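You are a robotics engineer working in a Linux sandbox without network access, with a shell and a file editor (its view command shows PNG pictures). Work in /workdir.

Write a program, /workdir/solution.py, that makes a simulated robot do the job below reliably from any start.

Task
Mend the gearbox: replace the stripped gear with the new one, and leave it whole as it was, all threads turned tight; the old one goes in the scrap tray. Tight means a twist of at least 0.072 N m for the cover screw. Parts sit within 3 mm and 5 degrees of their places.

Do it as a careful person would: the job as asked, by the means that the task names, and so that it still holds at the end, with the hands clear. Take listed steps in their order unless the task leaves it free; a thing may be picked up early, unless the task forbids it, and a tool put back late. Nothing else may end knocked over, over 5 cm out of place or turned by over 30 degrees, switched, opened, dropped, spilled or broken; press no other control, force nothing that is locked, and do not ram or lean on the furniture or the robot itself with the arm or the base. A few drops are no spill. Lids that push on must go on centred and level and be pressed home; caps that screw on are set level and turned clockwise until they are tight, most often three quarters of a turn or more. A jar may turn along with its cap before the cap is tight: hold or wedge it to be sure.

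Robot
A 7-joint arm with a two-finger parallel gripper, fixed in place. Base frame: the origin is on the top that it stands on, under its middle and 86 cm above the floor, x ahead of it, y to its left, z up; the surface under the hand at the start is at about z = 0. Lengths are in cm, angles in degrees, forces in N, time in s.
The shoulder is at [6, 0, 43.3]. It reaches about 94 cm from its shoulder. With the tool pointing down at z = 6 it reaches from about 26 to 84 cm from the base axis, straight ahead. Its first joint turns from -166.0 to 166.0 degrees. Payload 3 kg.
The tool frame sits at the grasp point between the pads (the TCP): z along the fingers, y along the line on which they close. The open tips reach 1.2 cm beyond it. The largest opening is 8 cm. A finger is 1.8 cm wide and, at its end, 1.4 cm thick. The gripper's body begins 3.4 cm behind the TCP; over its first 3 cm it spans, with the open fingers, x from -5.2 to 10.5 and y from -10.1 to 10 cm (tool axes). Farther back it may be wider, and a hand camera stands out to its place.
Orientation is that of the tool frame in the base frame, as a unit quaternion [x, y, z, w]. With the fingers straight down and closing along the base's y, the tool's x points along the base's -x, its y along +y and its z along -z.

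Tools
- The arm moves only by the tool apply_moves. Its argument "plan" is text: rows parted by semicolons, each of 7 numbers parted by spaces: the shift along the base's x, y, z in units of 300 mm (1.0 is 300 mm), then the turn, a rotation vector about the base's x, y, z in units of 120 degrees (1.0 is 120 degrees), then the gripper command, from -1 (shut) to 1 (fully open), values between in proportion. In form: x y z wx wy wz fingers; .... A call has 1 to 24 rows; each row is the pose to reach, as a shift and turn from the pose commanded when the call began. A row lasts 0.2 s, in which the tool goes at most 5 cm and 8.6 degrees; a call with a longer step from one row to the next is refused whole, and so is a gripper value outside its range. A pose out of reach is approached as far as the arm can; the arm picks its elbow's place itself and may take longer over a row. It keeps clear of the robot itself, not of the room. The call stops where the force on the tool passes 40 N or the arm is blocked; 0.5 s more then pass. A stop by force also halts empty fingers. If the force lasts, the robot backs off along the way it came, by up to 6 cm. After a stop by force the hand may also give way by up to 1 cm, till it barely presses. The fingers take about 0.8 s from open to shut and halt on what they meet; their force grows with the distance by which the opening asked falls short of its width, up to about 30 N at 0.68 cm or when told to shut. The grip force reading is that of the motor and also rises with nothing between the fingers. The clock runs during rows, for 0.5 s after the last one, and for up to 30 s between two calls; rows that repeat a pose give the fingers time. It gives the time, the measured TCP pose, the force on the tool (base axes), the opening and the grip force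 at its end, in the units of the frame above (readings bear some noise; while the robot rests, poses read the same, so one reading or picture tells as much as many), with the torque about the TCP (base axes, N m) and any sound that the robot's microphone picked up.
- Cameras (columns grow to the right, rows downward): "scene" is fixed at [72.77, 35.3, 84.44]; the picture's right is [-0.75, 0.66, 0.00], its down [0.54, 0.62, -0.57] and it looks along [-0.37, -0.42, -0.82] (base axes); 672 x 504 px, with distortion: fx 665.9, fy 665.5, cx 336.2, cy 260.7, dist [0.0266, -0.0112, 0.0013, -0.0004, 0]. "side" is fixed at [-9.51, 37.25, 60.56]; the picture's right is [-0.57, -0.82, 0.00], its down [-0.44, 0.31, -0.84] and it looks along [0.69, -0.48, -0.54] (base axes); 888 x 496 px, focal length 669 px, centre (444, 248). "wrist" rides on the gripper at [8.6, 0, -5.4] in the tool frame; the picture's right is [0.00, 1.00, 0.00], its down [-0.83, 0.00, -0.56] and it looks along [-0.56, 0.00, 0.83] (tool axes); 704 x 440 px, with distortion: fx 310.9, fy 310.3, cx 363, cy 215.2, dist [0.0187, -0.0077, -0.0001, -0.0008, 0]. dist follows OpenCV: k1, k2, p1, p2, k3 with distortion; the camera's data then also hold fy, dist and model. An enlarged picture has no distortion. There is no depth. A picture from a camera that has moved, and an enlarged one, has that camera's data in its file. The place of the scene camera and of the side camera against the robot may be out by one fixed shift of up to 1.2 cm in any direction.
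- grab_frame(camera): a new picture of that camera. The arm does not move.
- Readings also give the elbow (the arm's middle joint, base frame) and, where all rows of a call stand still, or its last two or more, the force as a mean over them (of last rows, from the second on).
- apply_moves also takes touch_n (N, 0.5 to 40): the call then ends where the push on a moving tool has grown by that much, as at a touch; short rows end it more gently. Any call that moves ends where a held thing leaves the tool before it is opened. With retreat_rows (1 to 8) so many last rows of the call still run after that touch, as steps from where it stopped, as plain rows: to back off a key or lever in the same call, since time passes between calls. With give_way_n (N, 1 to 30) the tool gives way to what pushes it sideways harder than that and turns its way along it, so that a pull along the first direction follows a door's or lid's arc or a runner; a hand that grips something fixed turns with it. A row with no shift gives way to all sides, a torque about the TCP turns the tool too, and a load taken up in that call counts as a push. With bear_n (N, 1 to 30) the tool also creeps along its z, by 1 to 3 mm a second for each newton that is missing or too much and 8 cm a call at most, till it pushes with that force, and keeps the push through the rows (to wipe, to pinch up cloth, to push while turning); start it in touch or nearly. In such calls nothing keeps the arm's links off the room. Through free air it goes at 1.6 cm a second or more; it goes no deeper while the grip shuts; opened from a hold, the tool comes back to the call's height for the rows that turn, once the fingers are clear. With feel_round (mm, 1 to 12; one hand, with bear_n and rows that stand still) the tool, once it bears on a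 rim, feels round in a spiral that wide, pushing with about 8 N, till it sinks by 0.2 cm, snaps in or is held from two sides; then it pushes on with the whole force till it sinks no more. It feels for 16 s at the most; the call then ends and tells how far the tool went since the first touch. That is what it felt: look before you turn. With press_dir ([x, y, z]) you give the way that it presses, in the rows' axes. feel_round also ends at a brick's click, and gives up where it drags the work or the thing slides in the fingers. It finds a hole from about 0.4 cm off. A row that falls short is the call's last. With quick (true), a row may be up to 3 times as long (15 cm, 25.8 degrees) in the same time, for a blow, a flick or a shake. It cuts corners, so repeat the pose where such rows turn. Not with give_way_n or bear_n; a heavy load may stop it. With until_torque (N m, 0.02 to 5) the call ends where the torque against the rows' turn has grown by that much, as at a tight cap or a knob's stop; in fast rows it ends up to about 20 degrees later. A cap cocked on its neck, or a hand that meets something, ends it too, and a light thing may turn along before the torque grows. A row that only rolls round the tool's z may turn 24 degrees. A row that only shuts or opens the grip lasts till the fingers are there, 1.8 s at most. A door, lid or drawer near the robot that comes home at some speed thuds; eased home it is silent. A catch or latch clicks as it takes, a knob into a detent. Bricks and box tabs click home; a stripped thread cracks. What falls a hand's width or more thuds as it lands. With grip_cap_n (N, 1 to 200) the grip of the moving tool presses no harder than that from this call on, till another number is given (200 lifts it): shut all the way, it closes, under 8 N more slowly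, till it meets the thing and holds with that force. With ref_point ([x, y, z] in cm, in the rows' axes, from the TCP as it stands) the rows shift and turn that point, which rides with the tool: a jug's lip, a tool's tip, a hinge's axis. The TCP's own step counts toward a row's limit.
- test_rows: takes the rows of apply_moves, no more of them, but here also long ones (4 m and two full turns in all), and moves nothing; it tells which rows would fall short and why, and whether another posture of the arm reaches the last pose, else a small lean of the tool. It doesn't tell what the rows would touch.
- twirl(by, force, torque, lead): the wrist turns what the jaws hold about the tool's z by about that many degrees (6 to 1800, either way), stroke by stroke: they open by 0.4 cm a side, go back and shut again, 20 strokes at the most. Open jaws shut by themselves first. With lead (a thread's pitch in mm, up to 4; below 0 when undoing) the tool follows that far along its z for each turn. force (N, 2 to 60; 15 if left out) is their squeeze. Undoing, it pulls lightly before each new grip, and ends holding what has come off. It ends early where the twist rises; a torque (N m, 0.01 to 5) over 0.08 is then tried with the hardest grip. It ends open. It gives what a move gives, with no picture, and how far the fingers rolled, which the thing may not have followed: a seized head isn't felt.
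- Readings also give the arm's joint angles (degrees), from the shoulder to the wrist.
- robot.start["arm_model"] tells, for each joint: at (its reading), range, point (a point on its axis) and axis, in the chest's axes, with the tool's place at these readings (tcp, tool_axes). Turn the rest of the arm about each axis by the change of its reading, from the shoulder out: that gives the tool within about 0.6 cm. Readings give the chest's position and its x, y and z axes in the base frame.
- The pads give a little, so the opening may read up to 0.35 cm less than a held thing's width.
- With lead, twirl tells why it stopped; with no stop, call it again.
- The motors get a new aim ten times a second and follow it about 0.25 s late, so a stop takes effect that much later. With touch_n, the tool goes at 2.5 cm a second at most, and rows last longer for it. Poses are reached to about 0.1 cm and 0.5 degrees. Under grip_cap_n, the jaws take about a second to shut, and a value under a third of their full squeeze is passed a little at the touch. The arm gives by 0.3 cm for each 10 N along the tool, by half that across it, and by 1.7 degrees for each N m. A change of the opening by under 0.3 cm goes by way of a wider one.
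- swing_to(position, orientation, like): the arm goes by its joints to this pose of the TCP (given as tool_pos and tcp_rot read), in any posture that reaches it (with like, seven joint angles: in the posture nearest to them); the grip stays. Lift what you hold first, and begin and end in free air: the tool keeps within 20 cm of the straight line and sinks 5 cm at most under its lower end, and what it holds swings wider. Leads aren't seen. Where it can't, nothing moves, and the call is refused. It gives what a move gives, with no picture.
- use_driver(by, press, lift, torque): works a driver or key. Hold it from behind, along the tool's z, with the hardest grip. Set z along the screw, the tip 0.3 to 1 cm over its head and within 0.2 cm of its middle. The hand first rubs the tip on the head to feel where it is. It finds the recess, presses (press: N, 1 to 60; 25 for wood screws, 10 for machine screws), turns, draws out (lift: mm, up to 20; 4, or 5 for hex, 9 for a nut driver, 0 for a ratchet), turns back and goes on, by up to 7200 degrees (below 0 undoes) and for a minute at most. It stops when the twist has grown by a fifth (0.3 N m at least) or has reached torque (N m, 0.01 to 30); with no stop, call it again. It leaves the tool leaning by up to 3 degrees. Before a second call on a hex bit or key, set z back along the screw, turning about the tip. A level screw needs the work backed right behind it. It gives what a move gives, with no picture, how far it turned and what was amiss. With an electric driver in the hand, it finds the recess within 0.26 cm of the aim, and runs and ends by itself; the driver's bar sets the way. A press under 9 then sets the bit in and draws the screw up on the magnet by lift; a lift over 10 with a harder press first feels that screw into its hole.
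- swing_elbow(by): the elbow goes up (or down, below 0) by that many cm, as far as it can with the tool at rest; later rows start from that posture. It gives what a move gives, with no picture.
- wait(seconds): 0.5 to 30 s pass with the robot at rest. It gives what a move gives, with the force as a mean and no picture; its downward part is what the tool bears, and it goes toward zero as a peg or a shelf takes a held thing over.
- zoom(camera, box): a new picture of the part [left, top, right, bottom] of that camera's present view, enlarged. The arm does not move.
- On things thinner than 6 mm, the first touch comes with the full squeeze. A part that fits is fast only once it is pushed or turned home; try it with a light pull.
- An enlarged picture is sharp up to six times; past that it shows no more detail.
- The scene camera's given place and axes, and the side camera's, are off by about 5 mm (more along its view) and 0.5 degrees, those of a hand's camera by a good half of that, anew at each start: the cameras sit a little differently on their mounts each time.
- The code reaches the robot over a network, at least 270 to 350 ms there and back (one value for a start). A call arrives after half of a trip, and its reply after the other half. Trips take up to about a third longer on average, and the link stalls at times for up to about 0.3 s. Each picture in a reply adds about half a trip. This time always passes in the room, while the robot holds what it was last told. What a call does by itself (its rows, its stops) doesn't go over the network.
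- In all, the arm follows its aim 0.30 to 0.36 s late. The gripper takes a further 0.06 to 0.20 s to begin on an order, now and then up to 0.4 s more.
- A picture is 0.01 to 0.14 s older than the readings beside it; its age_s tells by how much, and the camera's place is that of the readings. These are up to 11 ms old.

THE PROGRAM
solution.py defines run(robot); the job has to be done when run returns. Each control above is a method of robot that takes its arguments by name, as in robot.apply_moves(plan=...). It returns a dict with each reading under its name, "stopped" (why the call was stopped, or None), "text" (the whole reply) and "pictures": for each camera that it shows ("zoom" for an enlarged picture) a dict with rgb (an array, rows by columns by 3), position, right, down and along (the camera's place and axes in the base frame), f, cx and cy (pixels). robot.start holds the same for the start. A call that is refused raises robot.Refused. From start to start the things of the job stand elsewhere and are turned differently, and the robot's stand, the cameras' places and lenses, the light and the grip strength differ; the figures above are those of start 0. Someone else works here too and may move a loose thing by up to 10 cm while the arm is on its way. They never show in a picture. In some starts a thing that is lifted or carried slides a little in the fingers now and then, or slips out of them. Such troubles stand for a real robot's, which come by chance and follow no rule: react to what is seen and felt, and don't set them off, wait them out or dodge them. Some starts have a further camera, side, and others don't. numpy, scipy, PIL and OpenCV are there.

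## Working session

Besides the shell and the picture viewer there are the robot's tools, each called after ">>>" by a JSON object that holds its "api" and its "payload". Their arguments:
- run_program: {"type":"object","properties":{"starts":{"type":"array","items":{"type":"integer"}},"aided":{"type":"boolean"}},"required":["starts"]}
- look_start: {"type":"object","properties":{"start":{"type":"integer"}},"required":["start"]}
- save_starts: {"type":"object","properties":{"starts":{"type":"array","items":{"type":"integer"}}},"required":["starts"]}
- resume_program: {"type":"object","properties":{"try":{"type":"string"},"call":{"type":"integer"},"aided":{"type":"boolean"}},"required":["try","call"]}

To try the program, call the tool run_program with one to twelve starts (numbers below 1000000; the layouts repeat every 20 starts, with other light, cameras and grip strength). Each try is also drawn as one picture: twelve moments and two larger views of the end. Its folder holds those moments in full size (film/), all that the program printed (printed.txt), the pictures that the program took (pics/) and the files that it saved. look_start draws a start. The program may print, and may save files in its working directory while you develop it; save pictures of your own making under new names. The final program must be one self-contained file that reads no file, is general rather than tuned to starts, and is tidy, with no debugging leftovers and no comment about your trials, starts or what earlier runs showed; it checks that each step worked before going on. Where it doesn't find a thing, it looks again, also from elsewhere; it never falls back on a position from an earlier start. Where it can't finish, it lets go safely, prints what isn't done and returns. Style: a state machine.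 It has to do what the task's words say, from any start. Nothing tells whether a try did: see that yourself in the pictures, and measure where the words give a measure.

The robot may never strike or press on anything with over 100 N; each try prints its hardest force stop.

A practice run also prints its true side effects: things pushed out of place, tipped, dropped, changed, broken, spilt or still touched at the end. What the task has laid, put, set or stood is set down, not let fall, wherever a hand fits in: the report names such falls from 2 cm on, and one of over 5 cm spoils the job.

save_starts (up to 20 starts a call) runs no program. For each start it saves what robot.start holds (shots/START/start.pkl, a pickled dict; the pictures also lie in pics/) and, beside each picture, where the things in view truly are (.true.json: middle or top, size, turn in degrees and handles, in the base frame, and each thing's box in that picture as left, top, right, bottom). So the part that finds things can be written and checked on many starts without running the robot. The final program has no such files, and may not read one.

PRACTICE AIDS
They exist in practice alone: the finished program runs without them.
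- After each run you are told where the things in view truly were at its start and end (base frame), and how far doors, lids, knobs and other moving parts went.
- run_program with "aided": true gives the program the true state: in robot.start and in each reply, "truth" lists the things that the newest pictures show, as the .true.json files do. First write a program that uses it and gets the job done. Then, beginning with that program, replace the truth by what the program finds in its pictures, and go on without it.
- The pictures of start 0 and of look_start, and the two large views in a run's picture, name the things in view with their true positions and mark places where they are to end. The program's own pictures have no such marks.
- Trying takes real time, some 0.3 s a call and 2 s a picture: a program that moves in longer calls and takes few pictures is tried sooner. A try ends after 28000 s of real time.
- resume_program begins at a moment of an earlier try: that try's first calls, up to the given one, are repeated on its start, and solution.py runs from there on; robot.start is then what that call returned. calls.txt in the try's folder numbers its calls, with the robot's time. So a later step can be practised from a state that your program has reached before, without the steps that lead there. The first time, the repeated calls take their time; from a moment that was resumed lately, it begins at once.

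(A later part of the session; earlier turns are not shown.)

```bash
cd /workdir; cat src/b_vision.py
```

```text
def edge_field(image, blur):
    """The edges as complex numbers: the size, up to 1, is their strength, the angle twice that of their normal."""
    image = cv2.GaussianBlur(image, (0, 0), blur)
    slope = cv2.Sobel(image, cv2.CV_32F, 1, 0) + 1j * cv2.Sobel(image, cv2.CV_32F, 0, 1)
    return (slope ** 2).sum(-1) / (np.linalg.norm(slope, axis=-1) + 0.25 / blur) ** 2


class View:
    """A picture with its camera; error is the camera's shift and turn on its mount."""

    def __init__(self, picture, error=np.zeros(6)):
        self.picture = picture
        self.colour = np.log(picture["rgb"].astype(np.float32) + 12)
        self.correct(error)

    def correct(self, error):
        axes = np.array([self.picture[name] for name in ("right", "down", "along")]).T
        self.position = self.picture["position"] + axes @ error[:3]
        self.axes = axes @ Rotation.from_rotvec(error[3:], degrees=True).as_matrix()

    def project(self, points):
        seen = (points - self.position) @ self.axes
        middle = [self.picture["cx"], self.picture["cy"]]
        return middle + self.picture["f"] * seen[..., :2] / np.maximum(seen[..., 2:], 0.01)

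    def shows(self, point):
        pixel = self.project(point)
        return np.all((pixel > 10) & (pixel < np.array(self.colour.shape[1::-1]) - 10))

    def from_above(self, centre, pixels, step):
        """The level plane through centre in log colour, x along the rows, and which of it is in view."""
        line = np.arange(-pixels, pixels + 1) * step
        points = centre + np.stack(np.broadcast_arrays(line[None], line[:, None], 0.0), -1)
        where = np.clip(self.project(points), -9, 9999).astype(np.float32)
        inside = np.all((where >= 0) & (where <= np.array(self.colour.shape[1::-1]) - 1), -1)
        return cv2.remap(self.colour, where, None, cv2.INTER_CUBIC, borderMode=cv2.BORDER_REPLICATE), inside

    def tint(self, image, weights):
        """A mix of the log colours, counted from the picture's usual one."""
        return image @ weights - np.median(self.colour @ weights)

    def ring_map(self, centre, radius, pixels, step):
        """How well a level circle fits the picture's edges at each place round centre, from 0 to 1."""
        half = int(radius / step) + 5
        blur = max(1.2, 0.045 * radius / step)
        image, inside = self.from_above(centre, pixels + half, step)
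        edges = inside * edge_field(image, blur)
        line = np.arange(-half, half + 1)
        offset = line[None] + 1j * line[:, None]
        weight = np.exp(-0.5 * ((abs(offset) - radius / step) / 1.2) ** 2)
        ring = weight / weight.sum() * np.exp(2j * np.angle(offset))
        return sum(cv2.matchTemplate(part(edges).astype("f"), part(ring).astype("f"), cv2.TM_CCORR)
                   for part in (np.real, np.imag))

    def ring(self, centre, radius, reach):
        """The middle of the best circle near centre, and its fit."""
        step = max(0.015, radius / 60)
        pixels = int(reach / step) + 2
        fit = self.ring_map(centre, radius, pixels, step)
        row, column = np.add(np.unravel_index(fit[1:-1, 1:-1].argmax(), np.subtract(fit.shape, 2)), 1)
        shift = [np.clip((a - c) / min(2 * (a - 2 * b + c), -1e-9), -1, 1)
                 for a, b, c in (fit[row, column - 1:column + 2], fit[row - 1:row + 2, column])]
        return centre + step * np.array([column + shift[0] - pixels, row + shift[1] - pixels, 0]), fit[row, column]

    def match(self, marks, guess, reach, spin=0.0):
        """The frame near guess in which the marks (u, v, z, radius) fit best, and their mean fit."""
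        step = 0.03 if reach < 3 else 0.05
        pixels = int(reach / step)
        arm = max(np.hypot(u, v) for u, v, _, _ in marks)
        margin = int(arm * min(2, np.radians(spin)) / step) + 1
        maps = [self.ring_map(guess(*mark[:3]), mark[3], pixels + margin, step) for mark in marks]
        best = guess, -1.0
        for angle in steps(spin, np.degrees(1.5 * step / arm)):
            frame, total = Frame(guess.origin, guess.yaw + angle), 0
            for mark, fit in zip(marks, maps):
                column, row, _ = np.rint((frame(*mark[:3]) - guess(*mark[:3])) / step).astype(int) + margin
                total = total + fit[row:row + 2 * pixels + 1, column:column + 2 * pixels + 1] / len(marks)
            if total.max() > best[1]:
                best = Frame(peak(total, guess.origin, step), frame.yaw), total.max()
        return best

    def edges(self, blur, point):
        """The picture's edge field, smoothed over this many cm at the point's distance."""
        blur *= self.picture["f"] / max(5.0, (point - self.position) @ self.axes[:, 2])
        field = edge_field(self.colour, blur)
        return cv2.GaussianBlur(np.dstack([field.real, field.imag]).astype("f"), (0, 0), 0.6 * blur)

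    def line_fit(self, edges, line, origins):
        """How well the line runs along the edges, from each of the origins."""
        pixels = self.project(origins[:, None] + line) @ [1, 1j]
        along = np.diff(pixels)
        middles = pixels[:, 1:] - along / 2
        seen = cv2.remap(edges, np.dstack([middles.real, middles.imag]).astype("f"), None, cv2.INTER_LINEAR) @ [1, 1j]
        return -(seen * along.conj() ** 2 / (abs(along) ** 2 + 1e-6)).real.mean(1)

    def golden(self, points):
        """Which of the points have brass about them in the picture."""
        gold = cv2.blur((self.tint(self.colour, [0.5, 0.5, -1]) > 0.25).astype("f"), (31, 31))
        return cv2.remap(gold, self.project(points[:, None]).astype("f"), None, cv2.INTER_NEAREST)[:, 0] > 0.1


def locate(views, outline, guess, reach, spin=0.0, allowed=None):
    """The frame within reach (x, y, z) and spin of guess in which the outline fits the views best, and the fit."""
    arm = np.linalg.norm((np.vstack(outline) @ guess.axes.T)[:, :2], axis=1).max()
    for step, blur in ((0.2, 0.15), (0.08, 0.1), (0.02, 0.08)):
        fields = [(view, view.edges(blur, guess.origin)) for view in views]
        origins = guess.origin + np.stack(np.meshgrid(*(steps(half, step) for half in reach)), -1).reshape(-1, 3)
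        origins = origins[allowed(origins)] if allowed else origins
        if not len(origins):
            return guess, 0.0
        best, swing = (guess, -1.0), np.degrees(2 * step / arm)
        for angle in steps(spin, swing):
            lines = [line @ (turn(angle) @ guess.axes).T for line in outline]
            fits = np.mean([view.line_fit(edges, line, origins) for view, edges in fields for line in lines], 0)
            if fits.max() > best[1]:
                best = Frame(origins[fits.argmax()], guess.yaw + angle, guess.lean), fits.max()
        guess, reach, spin, allowed = best[0], np.minimum(reach, step), min(spin, swing), None
    return best


def peak(scores, centre, step):
    row, column = np.subtract(np.unravel_index(scores.argmax(), scores.shape), len(scores) // 2)
    return centre + step * np.array([column, row, 0])


def match_patches(patches, centre, step, yaws):
    """The frame in which all rectangles (shade map, u, v, half length, half width) fit best, and the fit."""
    half = int(max(np.hypot(abs(u) + length, abs(v) + width) + 4 for _, u, v, length, width in patches) / step)
    line = np.arange(-half, half + 1) * step
    best = None, -1.0
    for yaw in yaws:
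        local = (line[None] + 1j * line[:, None]) * np.exp(-1j * np.radians(yaw))
        total = 1
        for shade, u, v, length, width in patches:
            outside = np.maximum(abs(local.real - u) - length, abs(local.imag - v) - width)
            body, band = outside <= 0, (outside > 0) & (outside < 2.5)
            shape = (body / body.sum() - band / band.sum()).astype("f")
            fit = cv2.filter2D(shade.astype("f"), -1, shape, borderType=cv2.BORDER_CONSTANT)
            total = total * np.maximum(fit, 0) ** (1 / len(patches))
        if total.max() > best[1]:
            best = Frame(peak(total, at_height(centre, 0), step), float(yaw)), total.max()
    return best


def spot_bench(views):
    """The bench frame, roughly, from the dark mat, the blue base, the white and the brass gear; and the fit."""
    step, pixels, shades, count = 0.7, 130, 0, 1
    for view in views:
        (low, inside), (middle, _), (high, _) = (view.from_above(z * UP, pixels, step) for z in (0.4, 1.8, 8.0))
        dark = cv2.morphologyEx(low.mean(-1), cv2.MORPH_BLACKHAT, np.ones((31, 31), np.uint8)) / 0.5
        blue = (view.tint(low, [-1, 0, 1]) - 0.15) / 0.2
        white = cv2.morphologyEx(middle.mean(-1), cv2.MORPH_TOPHAT, np.ones((9, 9), np.uint8)) / 0.7
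        gold = (view.tint(high, [0.5, 0.5, -1]) - 0.15) / 0.3
        shades = shades + inside * np.clip([dark, blue, white, gold], 0, 1)
        count = count + inside
    boxes = (MAT_U, 0, 7.7, 8.7), (0, 0, 9.9, 4.3), (*GEAR_PEG[:2], 1.8, 1.8), (BUSH_U, 0, 2, 2)
    patches = [(shade / count, *box) for shade, box in zip(shades, boxes)]
    return match_patches(patches, np.zeros(3), step, range(-180, 180, 3))


def spot_tray(view, centre, reach):
    """The red tray's frame and the fit."""
    step = 0.25
    image, inside = view.from_above(at_height(centre, 1.4), int(reach / step), step)
    red = inside * np.clip((view.tint(image, [1, -2, 1]) - 0.15) / 0.15, 0, 1)
    return match_patches([(red, 0, 0, 6.3, 4.8)], centre, step, range(-90, 90, 3))


def calibrate(views, bench):
    """The bench frame and the hand camera's error, from the bench's marks in several views."""
    unknown = np.r_[bench.origin[:2], bench.yaw, np.zeros(6)]
    spread = np.array([0.5, 0.5, 0.5, 0.3, 0.3, 0.3])

    def apply(unknown):
        for view in views:
            view.correct(unknown[3:])
        return Frame(at_height(unknown, 0), unknown[2])

    def misfit(unknown):
        frame = apply(unknown)
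        return np.concatenate([view.project(frame(*mark[:3])) - pixel for view, mark, pixel in sightings]
                              + [0.5 * unknown[3:] / spread])

    for reach, spin, scale in ((2.5, 6.0, 3.0), (0.3, 0.5, 1.0), (0.1, 0.0, 0.7)):
        bench, sightings = apply(unknown), []
        for view in views:
            marks = [mark for mark in BENCH_MARKS if view.shows(bench(*mark[:3]))]
            if len(marks) < 2:
                continue
            frame, _ = view.match(marks, bench, reach, spin)
            for mark in marks:
                middle, fit = view.ring(frame(*mark[:3]), mark[3], min(0.5, 0.1 + 0.3 * reach))
                if fit > 0.2:
                    sightings.append((view, mark, view.project(middle)))
        require(len(sightings) >= 8, "too few of the bench's marks were seen")
        solution = least_squares(misfit, unknown, loss="cauchy", f_scale=scale)
        unknown = solution.x
    agreed = np.linalg.norm(solution.fun[:-6].reshape(-1, 2), axis=1) < 2.0
    require(agreed.sum() >= 8, "the views of the bench disagree")
    return apply(unknown), unknown[3:]
```

```bash
cd /workdir; cat src/c_arm.py; cat src/e_run.py; cat src/z_dev.py
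```

```text
class Arm:
    """Moves of the upright tool, given as absolute positions and yaws."""

    def __init__(self, robot):
        self.robot = robot
        self.model = robot.start["arm_model"]
        self.reading = robot.start
        self.opening = self.width
        self.yaw = 0.0
        self.take_measured_aim()

    @property
    def position(self):
        return np.array(self.reading["tool_pos"], float)

    @property
    def height(self):
        return self.reading["tool_pos"][2]

    @property
    def axes(self):
        return Rotation.from_quat(self.reading["tcp_rot"]).as_matrix()

    @property
    def width(self):
        return self.reading["gripper_width"]

    def take_measured_aim(self):
        self.aim, self.aim_axes = self.position, self.axes
        self.yaw += wrap(heading(-self.axes[:, 0]) - self.yaw)

    def plan(self, rows):
        """Rows of (position, yaw, opening) as the robot takes them."""
        lines = []
        for position, yaw, opening in rows:
            spin = Rotation.from_matrix(turn(yaw) @ FINGERS_DOWN @ self.aim_axes.T).as_rotvec(degrees=True)
            if abs(spin[2] - (yaw - self.yaw)) > 180:
                spin *= 1 - 360 / np.linalg.norm(spin)
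            numbers = [*(position - self.aim) / 30, *spin / 120, np.clip(opening / 4 - 1, -1, 1)]
            lines.append(" ".join(f"{number:.5f}" for number in numbers))
        return ";".join(lines)

    def follow(self, rows, **options):
        """Runs the rows; gives why they stopped, or an empty text."""
        self.reading = self.robot.apply_moves(plan=self.plan(rows), **options)
        short = any(key.startswith("out of reach") for key in self.reading)
        stopped = self.reading["stopped"] or ("out of reach" if short else "")
        goal, yaw, self.opening = rows[-1]
        if "as was asked" in stopped:
            way = (goal - self.aim) / np.linalg.norm(goal - self.aim)
            self.aim = self.aim + way * (way @ (self.position - self.aim))
        elif stopped or "bear_n" in options:
            self.yaw = (self.yaw + yaw) / 2
            self.take_measured_aim()
        else:
            self.aim, self.yaw, self.aim_axes = np.array(goal, float), yaw, turn(yaw) @ FINGERS_DOWN
        return stopped

    def reaches(self, *poses):
        """Whether the tool can go through these poses (position, yaw)."""
        reply = self.robot.test_rows(plan=self.plan([(*pose, self.opening) for pose in poses]))
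        return "would fall short" not in reply

    def line(self, goal, yaw, step):
        count = int(max(1, np.ceil(np.linalg.norm(goal - self.aim) / step), np.ceil(abs(yaw - self.yaw) / 7.5)))
        return [(self.aim + (goal - self.aim) * part, self.yaw + (yaw - self.yaw) * part, self.opening)
                for part in np.arange(1, count + 1) / count]

    def move(self, goal, yaw=None, step=3.0):
        """Goes straight through free air."""
        rows = self.line(goal, self.yaw if yaw is None else yaw, step)
        rows.append(rows[-1])
        for first in range(0, len(rows), 24):
            stopped = self.follow(rows[first:first + 24])
            require(not stopped, f"a move was stopped ({stopped})")
        if np.linalg.norm(self.reading["force"]) < 2.0:
            self.aim += 0.3 * (self.position - self.aim)

    def move_to_height(self, z):
        self.move(at_height(self.aim, z), step=2.0)

    def settle(self, goal, across=0.05, upright=1.0):
        """Goes to the goal and corrects till the measured position is this close to it."""
        error = np.zeros(3)
        for _ in range(4):
            self.move(goal + 0.4 * error)
            error = goal - self.position
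            if gap(goal, self.position) <= across and abs(error[2]) <= upright:
                return

    def press_to(self, z, force, step=0.15):
        """Goes straight up or down to z; gives whether it met something before."""
        rows = self.line(at_height(self.aim, z), self.yaw, max(step, abs(z - self.aim[2]) / 23))
        stopped = self.follow(rows, touch_n=force)
        require(not stopped or "force on the tool" in stopped, f"a careful move was stopped ({stopped})")
        return bool(stopped)

    def feel_in(self):
        """Bears lightly on what is below and feels round for the way in; gives whether it found that."""
        return "it sank" in self.follow([(self.aim, self.yaw, self.opening)] * 3, bear_n=4, feel_round=3)

    def roll(self, by, climb=0.0, **options):
        """Turns about the tool's own axis; gives why it stopped, or an empty text."""
        count = int(max(1, np.ceil(abs(by) / 22)))
        return self.follow([(self.aim + UP * climb * part, self.yaw + by * part, self.opening)
                            for part in np.arange(1, count + 1) / count], **options)

    def turn_to(self, yaw):
        while abs(yaw - self.yaw) > 1:
            stopped = self.roll(np.clip(yaw - self.yaw, -260, 260))
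            require(not stopped, f"a turn of the hand was stopped ({stopped})")

    def yaw_for_wrist(self, angle):
        """The yaw at which joint 7 has about this angle."""
        return self.yaw + (self.reading["joint angles"][6] - angle) / WRIST_SHARE

    def easy_yaw(self, yaw):
        """The same direction, by the turn that keeps joint 7 nearest to its middle."""
        middle = self.yaw_for_wrist(WRIST_MIDDLE)
        return middle + wrap(yaw - middle)

    def jaws(self, opening):
        self.follow([(self.aim, self.yaw, opening)] * 2)

    def chain(self, angles):
        """The tool's position and axes and the joints' places at these joint angles."""
        axes, origin, joints = np.eye(3), np.array(self.reading["chest position"], float), []
        for angle, at, point, axis in zip(angles, self.model["at"], self.model["point"], self.model["axis"]):
            joints.append(origin + axes @ point)
            step = Rotation.from_rotvec((angle - at) * np.array(axis), degrees=True).as_matrix()
            origin = origin + axes @ (point - step @ point)
            axes = axes @ step
        return origin + axes @ self.model["tcp"], axes @ np.array(self.model["tool_axes"]).T, joints

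    def elbow_lean(self, angles):
        joints = self.chain(angles)[2]
        reach, elbow = joints[5] - joints[0], joints[3] - joints[0]
        left = np.cross(UP, reach)
        over = np.cross(reach, left)
        return np.degrees(np.arctan2(elbow @ left / np.linalg.norm(left), elbow @ over / np.linalg.norm(over)))

    def take_posture(self, position, yaw):
        """Swings to a pose with the elbow leaning to the left, clear of the singular postures."""
        axes = turn(yaw) @ FINGERS_DOWN

        def misfit(angles):
            at, at_axes, _ = self.chain(angles)
            return np.r_[at - position, 30 * Rotation.from_matrix(at_axes @ axes.T).as_rotvec(),
                         0.1 * (self.elbow_lean(angles) - ELBOW_LEAN)]

        guess = [heading(position - self.reading["chest position"]) + 50, 30, -40, 130, 50, 30, WRIST_MIDDLE]
        angles = least_squares(misfit, guess, bounds=np.array(self.model["range"]).T).x
        self.reading = self.robot.swing_to(position=position.tolist(), like=angles.tolist(),
                                           orientation=Rotation.from_matrix(axes).as_quat().tolist())
        self.take_measured_aim()


class HandCamera:
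    """Enlarged pictures from the camera on the hand."""

    def __init__(self, robot, arm):
        self.robot, self.arm = robot, arm
        self.view = View(robot.start["pictures"]["wrist"])
        self.mount = (self.view.position - arm.position) @ arm.axes, arm.axes.T @ self.view.axes
        self.error = np.zeros(6)

    def look(self, point, span):
        """A view of about this width round the point."""
        view, arm = self.view, self.arm
        view.position, view.axes = arm.position + arm.axes @ self.mount[0], arm.axes @ self.mount[1]
        size = np.array(view.colour.shape[1::-1])
        depth = max(1.0, (point - view.position) @ view.axes[:, 2])
        half = size / 2 * np.clip(view.picture["f"] * span / depth / size[0], 1 / 6, 1)
        middle = np.clip(view.project(point), half, size - half)
        box = [int(edge) for edge in (*(middle - half), *(middle + half))]
        return View(self.robot.zoom(camera="wrist", box=box)["pictures"]["zoom"], self.error)


def states(job):
    """Each state's action, the state that follows it, and the one that follows trouble in it."""
    return {
        "find the gearbox": (job.survey, "undo the far screw", "look around"),
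        "look around": (job.look_around, "find the gearbox", "look around"),
        "undo the far screw": (partial(job.undo_screw, FAR_SCREW_U), "undo the near screw", "undo the far screw"),
        "undo the near screw": (partial(job.undo_screw, NEAR_SCREW_U), "lift the cover", "undo the near screw"),
        "lift the cover": (job.lift_cover, "lay the cover aside", "lift the cover"),
        "lay the cover aside": (partial(job.lay_aside, COVER_REST), "lift the brass gear", "lift the cover"),
        "lift the brass gear": (partial(job.pick, job.brass), "park the brass gear", "lift the brass gear"),
        "park the brass gear": (job.park_brass, "lift the stripped gear", "lift the brass gear"),
        "lift the stripped gear": (partial(job.pick, job.old), "scrap the stripped gear", "lift the stripped gear"),
        "scrap the stripped gear": (job.scrap, "fetch the new gear", "lift the stripped gear"),
        "fetch the new gear": (partial(job.pick, job.new), "fit the new gear", "fetch the new gear"),
        "fit the new gear": (job.fit_gear, "fetch the brass gear", "fetch the new gear"),
        "fetch the brass gear": (partial(job.pick, job.brass), "fit the brass gear", "fetch the brass gear"),
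        "fit the brass gear": (job.fit_gear, "fetch the cover", "fetch the brass gear"),
        "fetch the cover": (partial(job.pick, job.cover), "fit the cover", "fetch the cover"),
        "fit the cover": (job.fit_cover, "tighten the far screw", "fetch the cover"),
        "tighten the far screw": (partial(job.tighten_screw, FAR_SCREW_U), "tighten the near screw",
                                  "tighten the far screw"),
        "tighten the near screw": (partial(job.tighten_screw, NEAR_SCREW_U), "done", "tighten the near screw"),
    }


def attempt(robot, action):
    """Runs the action; prints why if it fails, and gives whether it worked."""
    try:
        action()
    except (Trouble, robot.Refused) as trouble:
        print(f"Trouble: {trouble}.")
        return False
    return True


def run(robot):
    job = Job(robot)
    table = states(job)
    troubles = dict.fromkeys(table, 0)
    state = "find the gearbox"
    while state != "done" and troubles[state] < 4:
        action, after_success, after_trouble = table[state]
        if attempt(robot, action):
            state = after_success
        else:
            troubles[state] += 1
            attempt(robot, job.recover)
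            state = after_trouble
    attempt(robot, job.withdraw)
    if state == "done":
        print("The gearbox is mended.")
    else:
        steps = list(table)
        print("Not done:", ", ".join(steps[steps.index(state):]) + ".")


# ---------------- development harness ----------------
import pickle, os, time
np.set_printoptions(precision=2, suppress=True, linewidth=200)
_log = open('log.txt', 'w', buffering=1)
def log(*a): _log.write(' '.join(f'{x:.2f}' if isinstance(x, (float, np.floating)) else str(x) for x in a) + '\n')
BENCH = [None]
_print = print
def print(*a): log('!!', *a); _print(*a)
_SKIP = ('clock','tool_pos','tcp_rot','force','ft_torque','gripper_width','finger_force','text','truth','pictures','joint angles','elbow','chest position','chest axes','arm_model',"joints allow a turn about the tool's z of",'stops so far','mean force')
class Spy:
    def __init__(s, robot): s.r = robot; s.start = robot.start; s.Refused = robot.Refused; s.n = RESUME[1] if RESUME else 0; s.job = None; s.truth = None; s.seen = set()
    def __getattr__(s, name):
        def call(**kw):
            l = getattr(s.r, name)(**kw); s.n += 1
            opt = {k: v for k, v in kw.items() if k not in ('plan', 'like', 'position', 'orientation', 'box')}
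            if 'tool_pos' in l and name not in ('zoom', 'grab_frame'):
                p = np.array(l['tool_pos']); b = s.job and s.job.bench
                yaw = heading(-Rotation.from_quat(l['tcp_rot']).as_matrix()[:, 0]) - (b.yaw if b else 0)
                log(f'  {s.n} {l["clock"]}', name[:5], opt or '', b.local(p) if b else p, f'y{wrap(yaw):.0f} j7 {l["joint angles"][6]:.0f} el{s.job.arm.elbow_lean(l["joint angles"]):.0f}', 'F', l['force'], 'T', l['ft_torque'][2], 'w', l['gripper_width'], l['finger_force'], (l['stopped'] or '').split('; the comm')[0][-110:], {k: v for k, v in l.items() if not k.startswith('stopped') and k not in _SKIP} or '')
            elif name != 'test_rows': log(f'  {s.n}', name, opt)
            if l.get('truth'):
                s.truth = l['truth']; b = s.job and s.job.bench
                if b:
                    out = []
                    for t in l['truth']:
                        if 'centre' in t and any(n in t['name'] for n in ('gear', 'cover', 'scrap')):
                            c = b.local(np.array(t['centre'])); text = f'{t["name"][:9]} {c.round(1)} y{wrap(t["yaw"]-b.yaw-180):.0f} t{t["tilt"]}'
                            if (t['name'], text) not in s.seen: out.append(text)
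                    s.seen = {(t['name'], f'{t["name"][:9]} {b.local(np.array(t["centre"])).round(1)} y{wrap(t["yaw"]-b.yaw-180):.0f} t{t["tilt"]}') for t in l['truth'] if 'centre' in t}
                    if out: log('     truth', '; '.join(out))
            return l
        return call
def probe(job, u, tag):
    if 'truth' in job.robot.start:
        job.robot.r.zoom(camera='wrist', box=[300, 280, 440, 368]) if False else None
        job.camera.look(job.bench(u, 0, 9), 4)
        log('PROBE', tag, [round(wrap(180 + job.bench.yaw - t['yaw'])) for t in job.robot.truth if t['name'] == 'cover screw' and gap(t['centre'], job.bench(u, 0)) < 2])
_states, _run = states, run
_KEEP = lambda job: {k: v for k, v in job.__dict__.items() if k not in ('robot', 'arm', 'camera', 'vantages')}
def states(job):
    job.robot.job = job; table = _states(job)
    def wrapped(name, action):
        def go():
            BENCH[0] = job.bench
            log('==', name, 'call', job.robot.n)
            plain = lambda f: f and (f.origin, f.yaw, f.lean)
            pickle.dump(dict(state=name, bench=plain(job.bench), tray=plain(job.tray), error=job.camera.error, held=job.held and job.held.name, undone=job.undone,
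                             parts={p.name: (plain(p.place), p.loose, p.hand_turn) for p in (job.cover, job.brass, job.old, job.new)}, opening=job.arm.opening), open(f'state_{job.robot.n}.pkl', 'wb'))
            action()
            if name == 'find the gearbox': log('bench', job.bench, job.camera.error)
        return go
    table = {k: (wrapped(k, a), b, c) for k, (a, b, c) in table.items()}
    if RESUME:
        n = max(k for k in (int(f[6:-4]) for f in os.listdir(f'/workdir/runs/{RESUME[0]}') if f.startswith('state_')) if k <= RESUME[1])
        d = pickle.load(open(f'/workdir/runs/{RESUME[0]}/state_{n}.pkl', 'rb')); F = lambda t: t and Frame(*t)
        job.arm.reading = job.robot.now; job.arm.take_measured_aim(); job.arm.opening = d['opening']
        job.bench, job.tray, job.camera.error, job.undone = F(d['bench']), F(d['tray']), d['error'], d['undone']
        for p in (job.cover, job.brass, job.old, job.new):
            p.place, p.loose = F(d['parts'][p.name][0]), d['parts'][p.name][1]
            p.hand_turn = (*d['parts'][p.name], p.hand_turn)[2]
            p.hang = p.grip_height
            if d['held'] == p.name: job.held = p
        table['find the gearbox'] = (lambda: None, d['state'], d['state'])
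        if 'experiment' in globals(): table['find the gearbox'] = (lambda: (BENCH.__setitem__(0, job.bench), experiment(job)), THEN, 'done')
    if STOP: table = {k: (a, 'done' if k == STOP else b, c) for k, (a, b, c) in table.items()}
    return table
def run(robot):
    spy = Spy(robot)
    if RESUME:
        spy.now = robot.start; spy.start = pickle.load(open(f'/workdir/runs/{RESUME[0]}/start.pkl', 'rb'))
        if 'truth' not in robot.start: spy.start.pop('truth', None)
    pickle.dump(spy.start, open('start.pkl', 'wb'))
    _run(spy)
THEN = 'done'
```

```bash
cd /workdir; cat src/d_job.py | head -420
```

```text
@dataclass(eq=False)
class Part:
    """A thing that is carried by its upright stem; heights count from its foot."""
    name: str
    outline: tuple
    shoulder: float         # the face on which the finger tips come to rest
    top: float              # the end of the stem
    stem: float             # its width
    seat: tuple             # the part's place in the gearbox
    entry: float            # how far above its seat it meets its pin
    leans: tuple = ()       # the ways in which it rests when toppled: its lean and its foot's height
    spin: float = 0.0       # the turn to allow for in looking for it; a gear's doesn't show
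    hand_turn: float = 0.0  # the hand's yaw against the part's
    hang: float = 0.0       # how far below the TCP its foot is while it is held
    place: Frame = None     # where it was last known to be
    loose: bool = False     # whether it may have left that place

    @property
    def grip_height(self):
        return self.shoulder + TIPS + 0.1

    @property
    def touch_height(self):
        return self.place.origin[2] + self.shoulder + TIPS

    def best_pose(self, views, near, reach, allowed):
        """Where the views show it on the bench within reach of near, standing or toppled, and the fit."""
        found = []
        for lean, height in ((0, 0), *self.leans):
            guess = Frame(at_height(near, FLOOR + height), 0, lean)
            found.append(locate(views, self.outline, guess, reach, 180 if lean or self.spin else 0, allowed))
        log('poses', self.name, ' '.join(f'{BENCH[0].local(f.origin)} y{wrap(f.yaw - BENCH[0].yaw):.1f} {fit:.2f};' for f, fit in found))
        return max(found, key=lambda pair: pair[1])


GEAR_OUTLINE = circle(2.2, 1.39), circle(0.2, 2.22)
BRASS_OUTLINE = circle(2.5, 2.1), circle(0.5, 5.6)
COVER_OUTLINE = (circle(1.13, 1.8), circle(0.55, 1.8),
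                 *(np.linspace((-4.7, v, z), (10.9, v, z), 16) for v in (-2.3, 2.3) for z in (0, 0.6)))


class Job:
    """The steps of the repair. Each raises Trouble unless it has worked."""

    def __init__(self, robot):
        self.robot = robot
        self.arm = Arm(robot)
        self.camera = HandCamera(robot, self.arm)
        self.views = {name: View(picture) for name, picture in robot.start["pictures"].items()}
        self.cover = Part("cover", COVER_OUTLINE, 0.6, 1.8, 2.15, (BUSH_U, 0, 8.0), 3.2, spin=25, hand_turn=-90)
        self.brass = Part("brass gear", BRASS_OUTLINE, 2.1, 5.6, 0.97, (BUSH_U, 0, 5.6), 1.8, leans=((36, 0.2), (120, 3.2)))
        self.old = Part("stripped gear", GEAR_OUTLINE, 1.39, 2.22, 0.92, (0, 0, 5.6), 2.8, leans=((26, 0.15),))
        self.new = Part("new gear", GEAR_OUTLINE, 1.39, 2.22, 0.92, (0, 0, 5.6), 2.8, leans=((26, 0.15),))
        self.bench = self.tray = self.held = None
        self.undone = {FAR_SCREW_U: 0, NEAR_SCREW_U: 0}
        self.vantages = cycle(((0, 0, 0), (-12, 15, 60), (-12, -15, -60), (12, 0, 0)))

    # Finding things

    def survey(self):
        arm = self.arm
        rough, fit = spot_bench(self.views.values())
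        require(fit > 0.12, "the gearbox was not seen")
        arm.move_to_height(max(arm.height, 34))
        arm.move(rough(10, 0, 32), arm.easy_yaw(rough.yaw))
        arm.take_posture(rough(10, 0, 24), rough.yaw)
        views = []
        for hand, hand_turn, target in (((0, 0, 17), -80, (0, 0, 5)), ((0, 0, 17), 80, (0, 0, 5)),
                                        ((19, 0, 13), 0, (22, 0, 1))):
            self.hover(rough(*hand), rough.yaw + hand_turn, hand[2])
            views.append(self.camera.look(rough(*target), 28))
        self.bench, self.camera.error = calibrate(views, rough)
        for part in (self.cover, self.brass, self.old):
            part.place = self.bench.shifted(*part.seat)
        self.new.place, self.new.loose = self.bench.shifted(*GEAR_PEG), True

    def look_around(self):
        """Takes new pictures with the hand at another place over the middle of the scene camera's view."""
        arm, scene = self.arm, self.views["scene"]
        middle = scene.position - scene.axes[:, 2] * scene.position[2] / scene.axes[2, 2]
        outward = Frame(middle * 45 / np.linalg.norm(middle), heading(middle))
        u, v, hand_turn = next(self.vantages)
        arm.move_to_height(max(arm.height, 34))
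        arm.move(outward(u, v, 36), arm.easy_yaw(outward.yaw + hand_turn))
        self.take_views()

    def take_views(self):
        self.views = {name: View(self.robot.grab_frame(camera=name)["pictures"][name]) for name in self.views}

    def look_at(self, point, yaw, span):
        """A view of the point from above it, or from as near to that as the arm is at ease."""
        shoulder = np.array(self.arm.model["point"][1]) + self.arm.reading["chest position"]
        outward = Frame(at_height(shoulder, 0), heading(point - shoulder))
        self.hover(outward(np.clip(gap(point, shoulder), 26, 75), 0), yaw)
        return self.camera.look(point, span)

    def find_tray(self):
        for attempt in range(4):
            if self.tray is None:
                if attempt:
                    self.take_views()
                found = [spot_tray(view, self.bench.origin, 42) for view in self.views.values()]
                self.tray = max(found, key=lambda pair: pair[1])[0]
            seen, fit = spot_tray(self.look_at(self.tray.origin, self.bench.yaw - 90, 99), self.tray.origin, 22)
            log('tray', seen, fit)
            near = gap(seen.origin, self.tray.origin) < 4
            self.tray = seen if fit > 0.45 else None
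            if self.tray and near:
                return
        raise Trouble("the scrap tray was not found")

    def find(self, part, yaw):
        """Checks from two sides that the part stands where it was left, and else searches for it."""
        for side in () if part.place.lean else (0, 60):
            view = self.look_at(part.place(0, 0, part.shoulder), yaw + side, 26 if part is self.cover else 10)
            seen, fit = locate([view], part.outline, part.place, (1, 1, 0), part.spin)
            log('find', part.name, fit, part.place.local(seen.origin), seen.yaw - part.place.yaw)
            if fit > 0.45:
                if part is self.cover or gap(seen.origin, part.place.origin) > 0.15:
                    part.place = seen
                return
        self.search(part)

    def search(self, part):
        """Looks for a part that has fallen or been moved: round the hand, its last place and the gearbox."""
        def possible(origins):
            if part is self.brass:
                return np.any([view.golden(origins * [1, 1, 0] + 2 * UP) for view in views], 0)
            return np.all([gap(origins.T, gear.place.origin) > 3 for gear in (self.old, self.new) if gear is not part], 0)

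        for point in (self.arm.aim, part.place.origin, self.bench(12, 6), self.bench(20, 0), self.bench(-4, 0)):
            for reach, span, least in (((16, 16, 0), 99, 0.2), ((3, 3, 0.2), 26 if part is self.cover else 14, 0.33)):
                views = [self.look_at(at_height(point, 2), self.bench.yaw + side, span) for side in (-100, 0, 100)]
                seen, fit = part.best_pose(views, point, reach, possible)
                if fit < least:
                    break
                point = seen(0, 0, part.shoulder)
            else:
                part.place = seen
                return
        raise Trouble(f"the {part.name} was not found")

    # Carrying parts

    def hover(self, point, yaw, z=TRAVEL):
        arm = self.arm
        if arm.aim[2] < z - 0.3:
            arm.move_to_height(z)
        arm.move(at_height(point, z), arm.easy_yaw(yaw))

    def room(self, part, point, yaw):
        """The hand's distance from the gearbox and the brass gear, and from the leaflet and the robot's stand."""
        hand = point + HAND @ (turn(yaw) @ FINGERS_DOWN).T
        u, v, _ = self.bench.local(hand).T
        work = np.hypot(np.maximum(abs(u) - FAR_SCREW_U, 0), v).min() - 1.0
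        if part is not self.brass:
            work = min(work, gap(hand.T, self.brass.place.origin).min() - 1.0)
        return work, min(v.min() + 15, gap(hand.T, (0, 0)).min() - 17)

    def free_pose(self, part, points, yaws, z, enough=0.9):
        """The first point and yaw at which the hand can come down to z with enough room, else with the most."""
        def merit(pose):
            work, others = self.room(part, *pose)
            return work > 0.7, min(work, others, enough)

        arm = self.arm
        for point, yaw in sorted(product(points, map(arm.easy_yaw, yaws)), key=merit, reverse=True):
            if arm.reaches((arm.aim, yaw), (at_height(point, 11), yaw), (at_height(point, z), yaw)):
                log('pose', self.bench.local(point), wrap(yaw - self.bench.yaw), np.array(self.room(part, point, yaw)))
                return point, yaw
        raise Trouble("the hand has no room to come down")

    def come_down(self, point, z):
        """Lowers the hand to this height over the point, stopping at anything that is in the way."""
        require(not self.arm.press_to(z, 5, 0.5), "something is in the way")
        self.arm.settle(at_height(point, z), 0.12)

    def touch_shoulder(self, part, tolerance):
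        """Rests the open finger tips on the part; checks that it stands at its height."""
        touched = self.arm.press_to(part.touch_height - tolerance - 0.4, 3)
        require(touched and abs(self.arm.height - part.touch_height) < tolerance,
                f"the {part.name} is not at its height")

    def roll_over(self, part):
        """Pushes a gear that lies on its side over onto its hub, with the fingers astride its stem."""
        arm, place = self.arm, part.place
        start, z = place(0, 0, part.top), place.origin[2] - 0.2 + TIPS
        _, yaw = self.free_pose(part, [place.origin], (place.yaw, place.yaw + 180), z)
        self.hover(start, yaw)
        arm.jaws(part.stem + 1.6)
        self.come_down(start, z)
        arm.follow(arm.line(at_height(place.origin, z), arm.yaw, 0.25), touch_n=8)

    def stand_up(self, part):
        """Closes the fingers slowly round the stem of a leaning gear, along its lean, which sets it upright."""
        arm, place = self.arm, part.place
        foot, tip = place.origin, place(part.stem / 2, 0, part.top)
        over, z = (foot + place(0, 0, part.top)) / 2, max(tip[2] - 0.6 + TIPS, part.touch_height)
        _, yaw = self.free_pose(part, [over], (place.yaw - 90, place.yaw + 90), z)
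        wide, narrow = gap(tip, foot) + part.stem / 2 + 1.0, part.stem + 0.1
        self.hover(over, yaw)
        arm.jaws(wide)
        self.come_down(over, z + 1.5)
        arm.press_to(z, 5)
        arm.follow([(at_height(over + (foot - over) * share, arm.aim[2]), arm.yaw, wide + (narrow - wide) * share)
                    for share in np.linspace(0, 1, 12)])
        arm.jaws(part.stem + 1.3)
        part.place = Frame(at_height(foot, FLOOR), place.yaw)

    def holds(self, part):
        return abs(self.arm.width - part.stem) < 0.3

    def take_hold(self, part):
        arm = self.arm
        self.hover(part.place.origin, part.place.yaw + part.hand_turn)
        arm.jaws(part.stem + 1.3)
        self.come_down(part.place.origin, part.touch_height + 1.5)
        self.touch_shoulder(part, 0.5)
        arm.move_to_height(arm.aim[2] + 0.1)
        arm.jaws(0)
        require(self.holds(part), f"the fingers missed the {part.name}")
        part.hang = part.grip_height

    def pick(self, part):
        """Finds the part, sets it upright if need be, and lifts it off its pin."""
        if self.held is part:
            return
        arm = self.arm
        if part.loose:
            self.find(part, part.place.yaw + part.hand_turn)
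        for _ in range(4):
            if part.place.lean:
                (self.roll_over if part.place.lean > 90 else self.stand_up)(part)
                self.find(part, arm.yaw)
        require(not part.place.lean, f"the {part.name} does not stand up")
        if part.touch_height < COVER_TOP - 1:
            turns = (-90, 90) if part is self.cover else sorted(range(-180, 180, 5), key=abs)
            _, yaw = self.free_pose(part, [part.place.origin], np.add(part.place.yaw, turns), part.touch_height)
            part.hand_turn = wrap(yaw - part.place.yaw)
        part.loose = True
        self.take_hold(part)
        gripped_at = arm.aim[2]
        if all(arm.press_to(gripped_at + part.entry + 0.5, 15, 0.25) for _ in range(3)):
            arm.press_to(gripped_at, 5)
            raise Stuck(f"the {part.name} is stuck")
        self.held = part
        require(self.holds(part), f"the {part.name} slipped from the fingers")

    def lift_cover(self):
        """Picks the cover up; if it is still held down, the screws are turned further out."""
        try:
            self.pick(self.cover)
        except Stuck:
            self.recover()
            for u in (FAR_SCREW_U, NEAR_SCREW_U):
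                self.undo_screw(u)
            raise

    def check_grip(self):
        """Looks how the held part hangs: it may have slid down or turned in the fingers."""
        arm, part = self.arm, self.held
        require(self.holds(part), f"the {part.name} slipped from the fingers")
        slack = (part.top - part.shoulder) / 2
        guess = Frame(arm.position - UP * (part.grip_height + slack - 0.1), arm.yaw - part.hand_turn)
        view = self.camera.look(guess(0, 0, part.shoulder), 26 if part is self.cover else 10)
        if part is self.cover:
            seen, fit = locate([view], part.outline, guess, (0, 0, slack), part.spin)
        else:
            near_rim = part.outline[0][6:19] @ turn(part.hand_turn).T
            seen, fit = locate([view], (near_rim, near_rim - 0.5 * UP), guess, (0, 0, slack))
        part.hang, part.hand_turn = arm.height - seen.origin[2], arm.yaw - seen.yaw
        log('GRIP', part.name, 'slide', part.hang - part.grip_height, 'turn', seen.yaw - guess.yaw, 'fit', fit)

    def bring_over(self, place):
        """Holds the part over the place, turned as it should stand there."""
        self.hover(place.origin, place.yaw + self.held.hand_turn)
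        self.check_grip()
        self.hover(place.origin, place.yaw + self.held.hand_turn)

    def lower(self, place, height):
        """Lowers the held part till its foot is this high above the place, or till it meets something."""
        z = place.origin[2] + self.held.hang + height
        if not self.arm.press_to(z, 4, 0.5):
            self.arm.settle(at_height(place.origin, z), 0.07)

    def push_grip_home(self, z):
        """Presses the part on what bears it with a light grip, so that it slides back up to the finger tips."""
        arm = self.arm
        arm.follow([(arm.aim, arm.yaw, 0)] * 4, grip_cap_n=2)
        try:
            arm.press_to(z, 12)
        finally:
            arm.follow([(arm.aim, arm.yaw, 0)] * 4, grip_cap_n=200)

    def release(self, place):
        part, self.held = self.held, None
        part.place = place
        self.arm.jaws(part.stem + 1.3)

    def set_down(self, place):
        """Lowers the held part till it stands at the place below, and lets go."""
        arm, part = self.arm, self.held
        self.lower(place, 1.2)
        require(arm.press_to(place.origin[2] + part.grip_height - 0.8, 4), f"nothing bears the {part.name}")
        require(self.holds(part), f"the {part.name} slipped from the fingers")
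        require(arm.height < place.origin[2] + part.top + TIPS + 0.1, f"something is in the way of the {part.name}")
        self.release(place)

    def slide_on(self, place):
        """Slides the held part home on its pin, lets go and feels that it is down."""
        arm, part = self.arm, self.held
        home = place.origin[2] + part.grip_height
        self.bring_over(place)
        self.lower(place, part.entry + 0.7)
        for wiggle in (1, -1, 2.5, -2.5, 0):
            arm.press_to(home - 0.4, 3, 0.1)
            if arm.height > home + 0.06:
                arm.feel_in()
            if arm.height > home + 0.2:
                self.push_grip_home(home - 0.6)
            require(self.holds(part), f"the {part.name} slipped from the fingers")
            if arm.height < home + 0.2:
                break
            self.check_grip()
            arm.move(at_height(place.origin, arm.height + 0.3), arm.easy_yaw(place.yaw + part.hand_turn + wiggle))
        else:
            raise Trouble(f"the {part.name} does not go onto its pin")
        self.release(place)
        arm.move_to_height(home + 0.4)
        self.touch_shoulder(part, 0.16)
        arm.move_to_height(TRAVEL)

    def lay_aside(self, spot):
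        place = self.bench.shifted(*spot)
        self.bring_over(place)
        self.set_down(place)

    def park_brass(self):
        """Stands the brass gear on the spare peg or, where that is out of reach, in the cover's bush."""
        place = self.bench.shifted(*SPARE_PEG)
        beyond = place(2, 0)
        if not self.arm.reaches((at_height(beyond, TRAVEL), place.yaw), (at_height(beyond, 3), place.yaw)):
            place = self.cover.place.shifted(0, 0, 0.2)
        self.slide_on(place)

    def scrap(self):
        arm, part = self.arm, self.old
        self.find_tray()
        spots = [self.tray(u, v, TRAY_FLOOR) for u in (0, -2.2, 2.2) for v in (0, -0.7, 0.7)]
        yaws = [arm.yaw_for_wrist(angle) for angle in range(-180, 91, 10)]
        spot, yaw = self.free_pose(part, spots, yaws, TRAY_FLOOR + part.grip_height - 0.8, enough=10)
        above = arm.aim
        arm.turn_to(yaw)
        arm.move(at_height(spot, 11))
        self.set_down(Frame(spot, yaw))
        arm.move_to_height(11)
        arm.move(above)
        self.find_tray()
        self.find(part, arm.yaw)
        u, v, _ = self.tray.local(part.place.origin)
        require(abs(u) < TRAY_ROOM[0] and abs(v) < TRAY_ROOM[1], "the stripped gear is not in the tray")

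    def fit_cover(self):
        self.slide_on(self.bench.shifted(*self.cover.seat))

    def fit_gear(self):
        """Carries the held gear low till it is over bare table, where a fall does least harm, then up and in."""
        arm, part = self.arm, self.held
        part.hand_turn = np.clip(wrap(part.hand_turn, 180), -45, 45)
        if part.place.origin[2] < 3:
            self.check_grip()
            clear = max(part.place.origin[2] + part.entry + 0.5, 2.8)
            arm.move_to_height(clear + part.hang)
            arm.move(at_height(self.bench(*FREE_SPOT), arm.aim[2]), step=2.0)
        self.slide_on(self.bench.shifted(*part.seat))

    # Screws

    def go_to_screw(self, u):
        arm = self.arm
        if arm.elbow_lean(arm.reading["joint angles"]) > ELBOW_LEAN + 20:
            self.hover(self.bench(10, 0), self.bench.yaw)
            arm.move_to_height(24)
            arm.take_posture(arm.aim, self.bench.yaw)
            arm.move_to_height(TRAVEL)
        self.hover(self.bench(u, 0), self.bench.yaw, TRAVEL - 1)
        arm.jaws(1.7)
        self.come_down(self.bench(u, 0), COVER_TOP + TIPS + 0.6)

    def grip_screw(self, u, wrist_angle, tips_over_cover):
        """Winds the open hand back over the screw and takes its head."""
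        arm, low = self.arm, self.bench(u, 0, COVER_TOP + TIPS)
        arm.jaws(1.7)
        arm.move(low + 0.6 * UP)
        arm.turn_to(arm.yaw_for_wrist(wrist_angle))
        arm.settle(low + 0.4 * UP, 0.1)
        arm.settle(low + tips_over_cover * UP, 0.2, 0.07)
        arm.jaws(0)
        require(0.6 < arm.width < 1.0, "the fingers missed the screw's head")

    def undo_screw(self, u):
        """Turns the screw out of its thread and leaves it standing in the cover."""
        arm = self.arm
        self.go_to_screw(u)
        for _ in range(16):
            self.grip_screw(u, 50, 0.1 if self.undone[u] < 600 else 0.2)
            before = arm.yaw
            arm.roll(220, climb=0.05)
            self.undone[u] += arm.yaw - before
            gripped_at = arm.aim[2]
            if self.undone[u] > 1900 and not arm.press_to(gripped_at + 0.45, 5, 0.1) and arm.width > 0.6:
                arm.press_to(gripped_at - 0.2, 3, 0.1)
                arm.jaws(1.7)
                arm.move_to_height(TRAVEL - 1)
                return
        raise Trouble("a screw does not come out")

    def touch_head(self, u):
        """Rests the shut finger tips on the screw's head; gives how far it stands proud."""
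        arm, top = self.arm, self.bench(u, 0, HEAD_TOP + TIPS)
```

```bash
cd /workdir; sed -n '418,480p' src/d_job.py; ls runs | tail -30
```

```text
    def touch_head(self, u):
        """Rests the shut finger tips on the screw's head; gives how far it stands proud."""
        arm, top = self.arm, self.bench(u, 0, HEAD_TOP + TIPS)
        arm.jaws(1.7)
        arm.move(top + UP)
        arm.turn_to(arm.yaw_for_wrist(-120))
        arm.jaws(0)
        arm.settle(top + 0.8 * UP)
        require(arm.press_to(top[2] - 0.3, 3, 0.1), "the screw's head was not felt")
        return arm.height - top[2]

    def tighten_screw(self, u):
        """Runs the screw home between the fingers, then turns it with the tips pressed on its head."""
        arm = self.arm
        self.go_to_screw(u)
        for stroke in range(16):
            self.grip_screw(u, -140, 0.2)
            resists = arm.roll(-220, climb=-0.06, until_torque=0.06)
            if (resists or stroke > 10) and self.touch_head(u) < 0.07:
                break
        else:
            raise Trouble("a screw does not go home")
        probe(self, u, 'seated')
        self.grip_screw(u, -140, 0.12)
        arm.roll(-66)
        probe(self, u, 'plain')
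        self.touch_head(u)
        arm.follow([(arm.aim, arm.yaw, 0)] * 8, bear_n=30)
        stopped = arm.roll(-66, bear_n=30, until_torque=TIGHT)
        probe(self, u, 'topcheck')
        arm.roll(-66, bear_n=30)
        arm.move_to_height(TRAVEL - 1)
        probe(self, u, 'top')
        require("torque" in stopped, "a screw does not get tight")

    # Getting clear

    def recover(self):
        """Lets go of all but a part that is still carried, and rises."""
        arm = self.arm
        if self.held and not self.holds(self.held):
            self.held = None
        if not self.held:
            arm.jaws(max(arm.opening, arm.width + 1.0))
        if arm.height < TRAVEL - 1.5:
            arm.move_to_height(TRAVEL - 1)

    def withdraw(self):
        if self.held:
            self.lay_aside(FREE_SPOT)
        if self.bench:
            self.hover(self.bench(10, 0), self.bench.yaw)
            self.arm.move_to_height(28)
        self.arm.jaws(8)


023_start0
023_start14
023_start7
023_start8
024_start0
025_start21
025_start22
025_start23
025_start24
025_start25
025_start26
025_start29
025_start30
025_start31
025_start32
025_start33
025_start35
026_start0
026_start14
026_start22
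026_start23
026_start30
026_start33
026_start35
027_start0
027_start1
027_start14
027_start30
027_start35
027_start5
```

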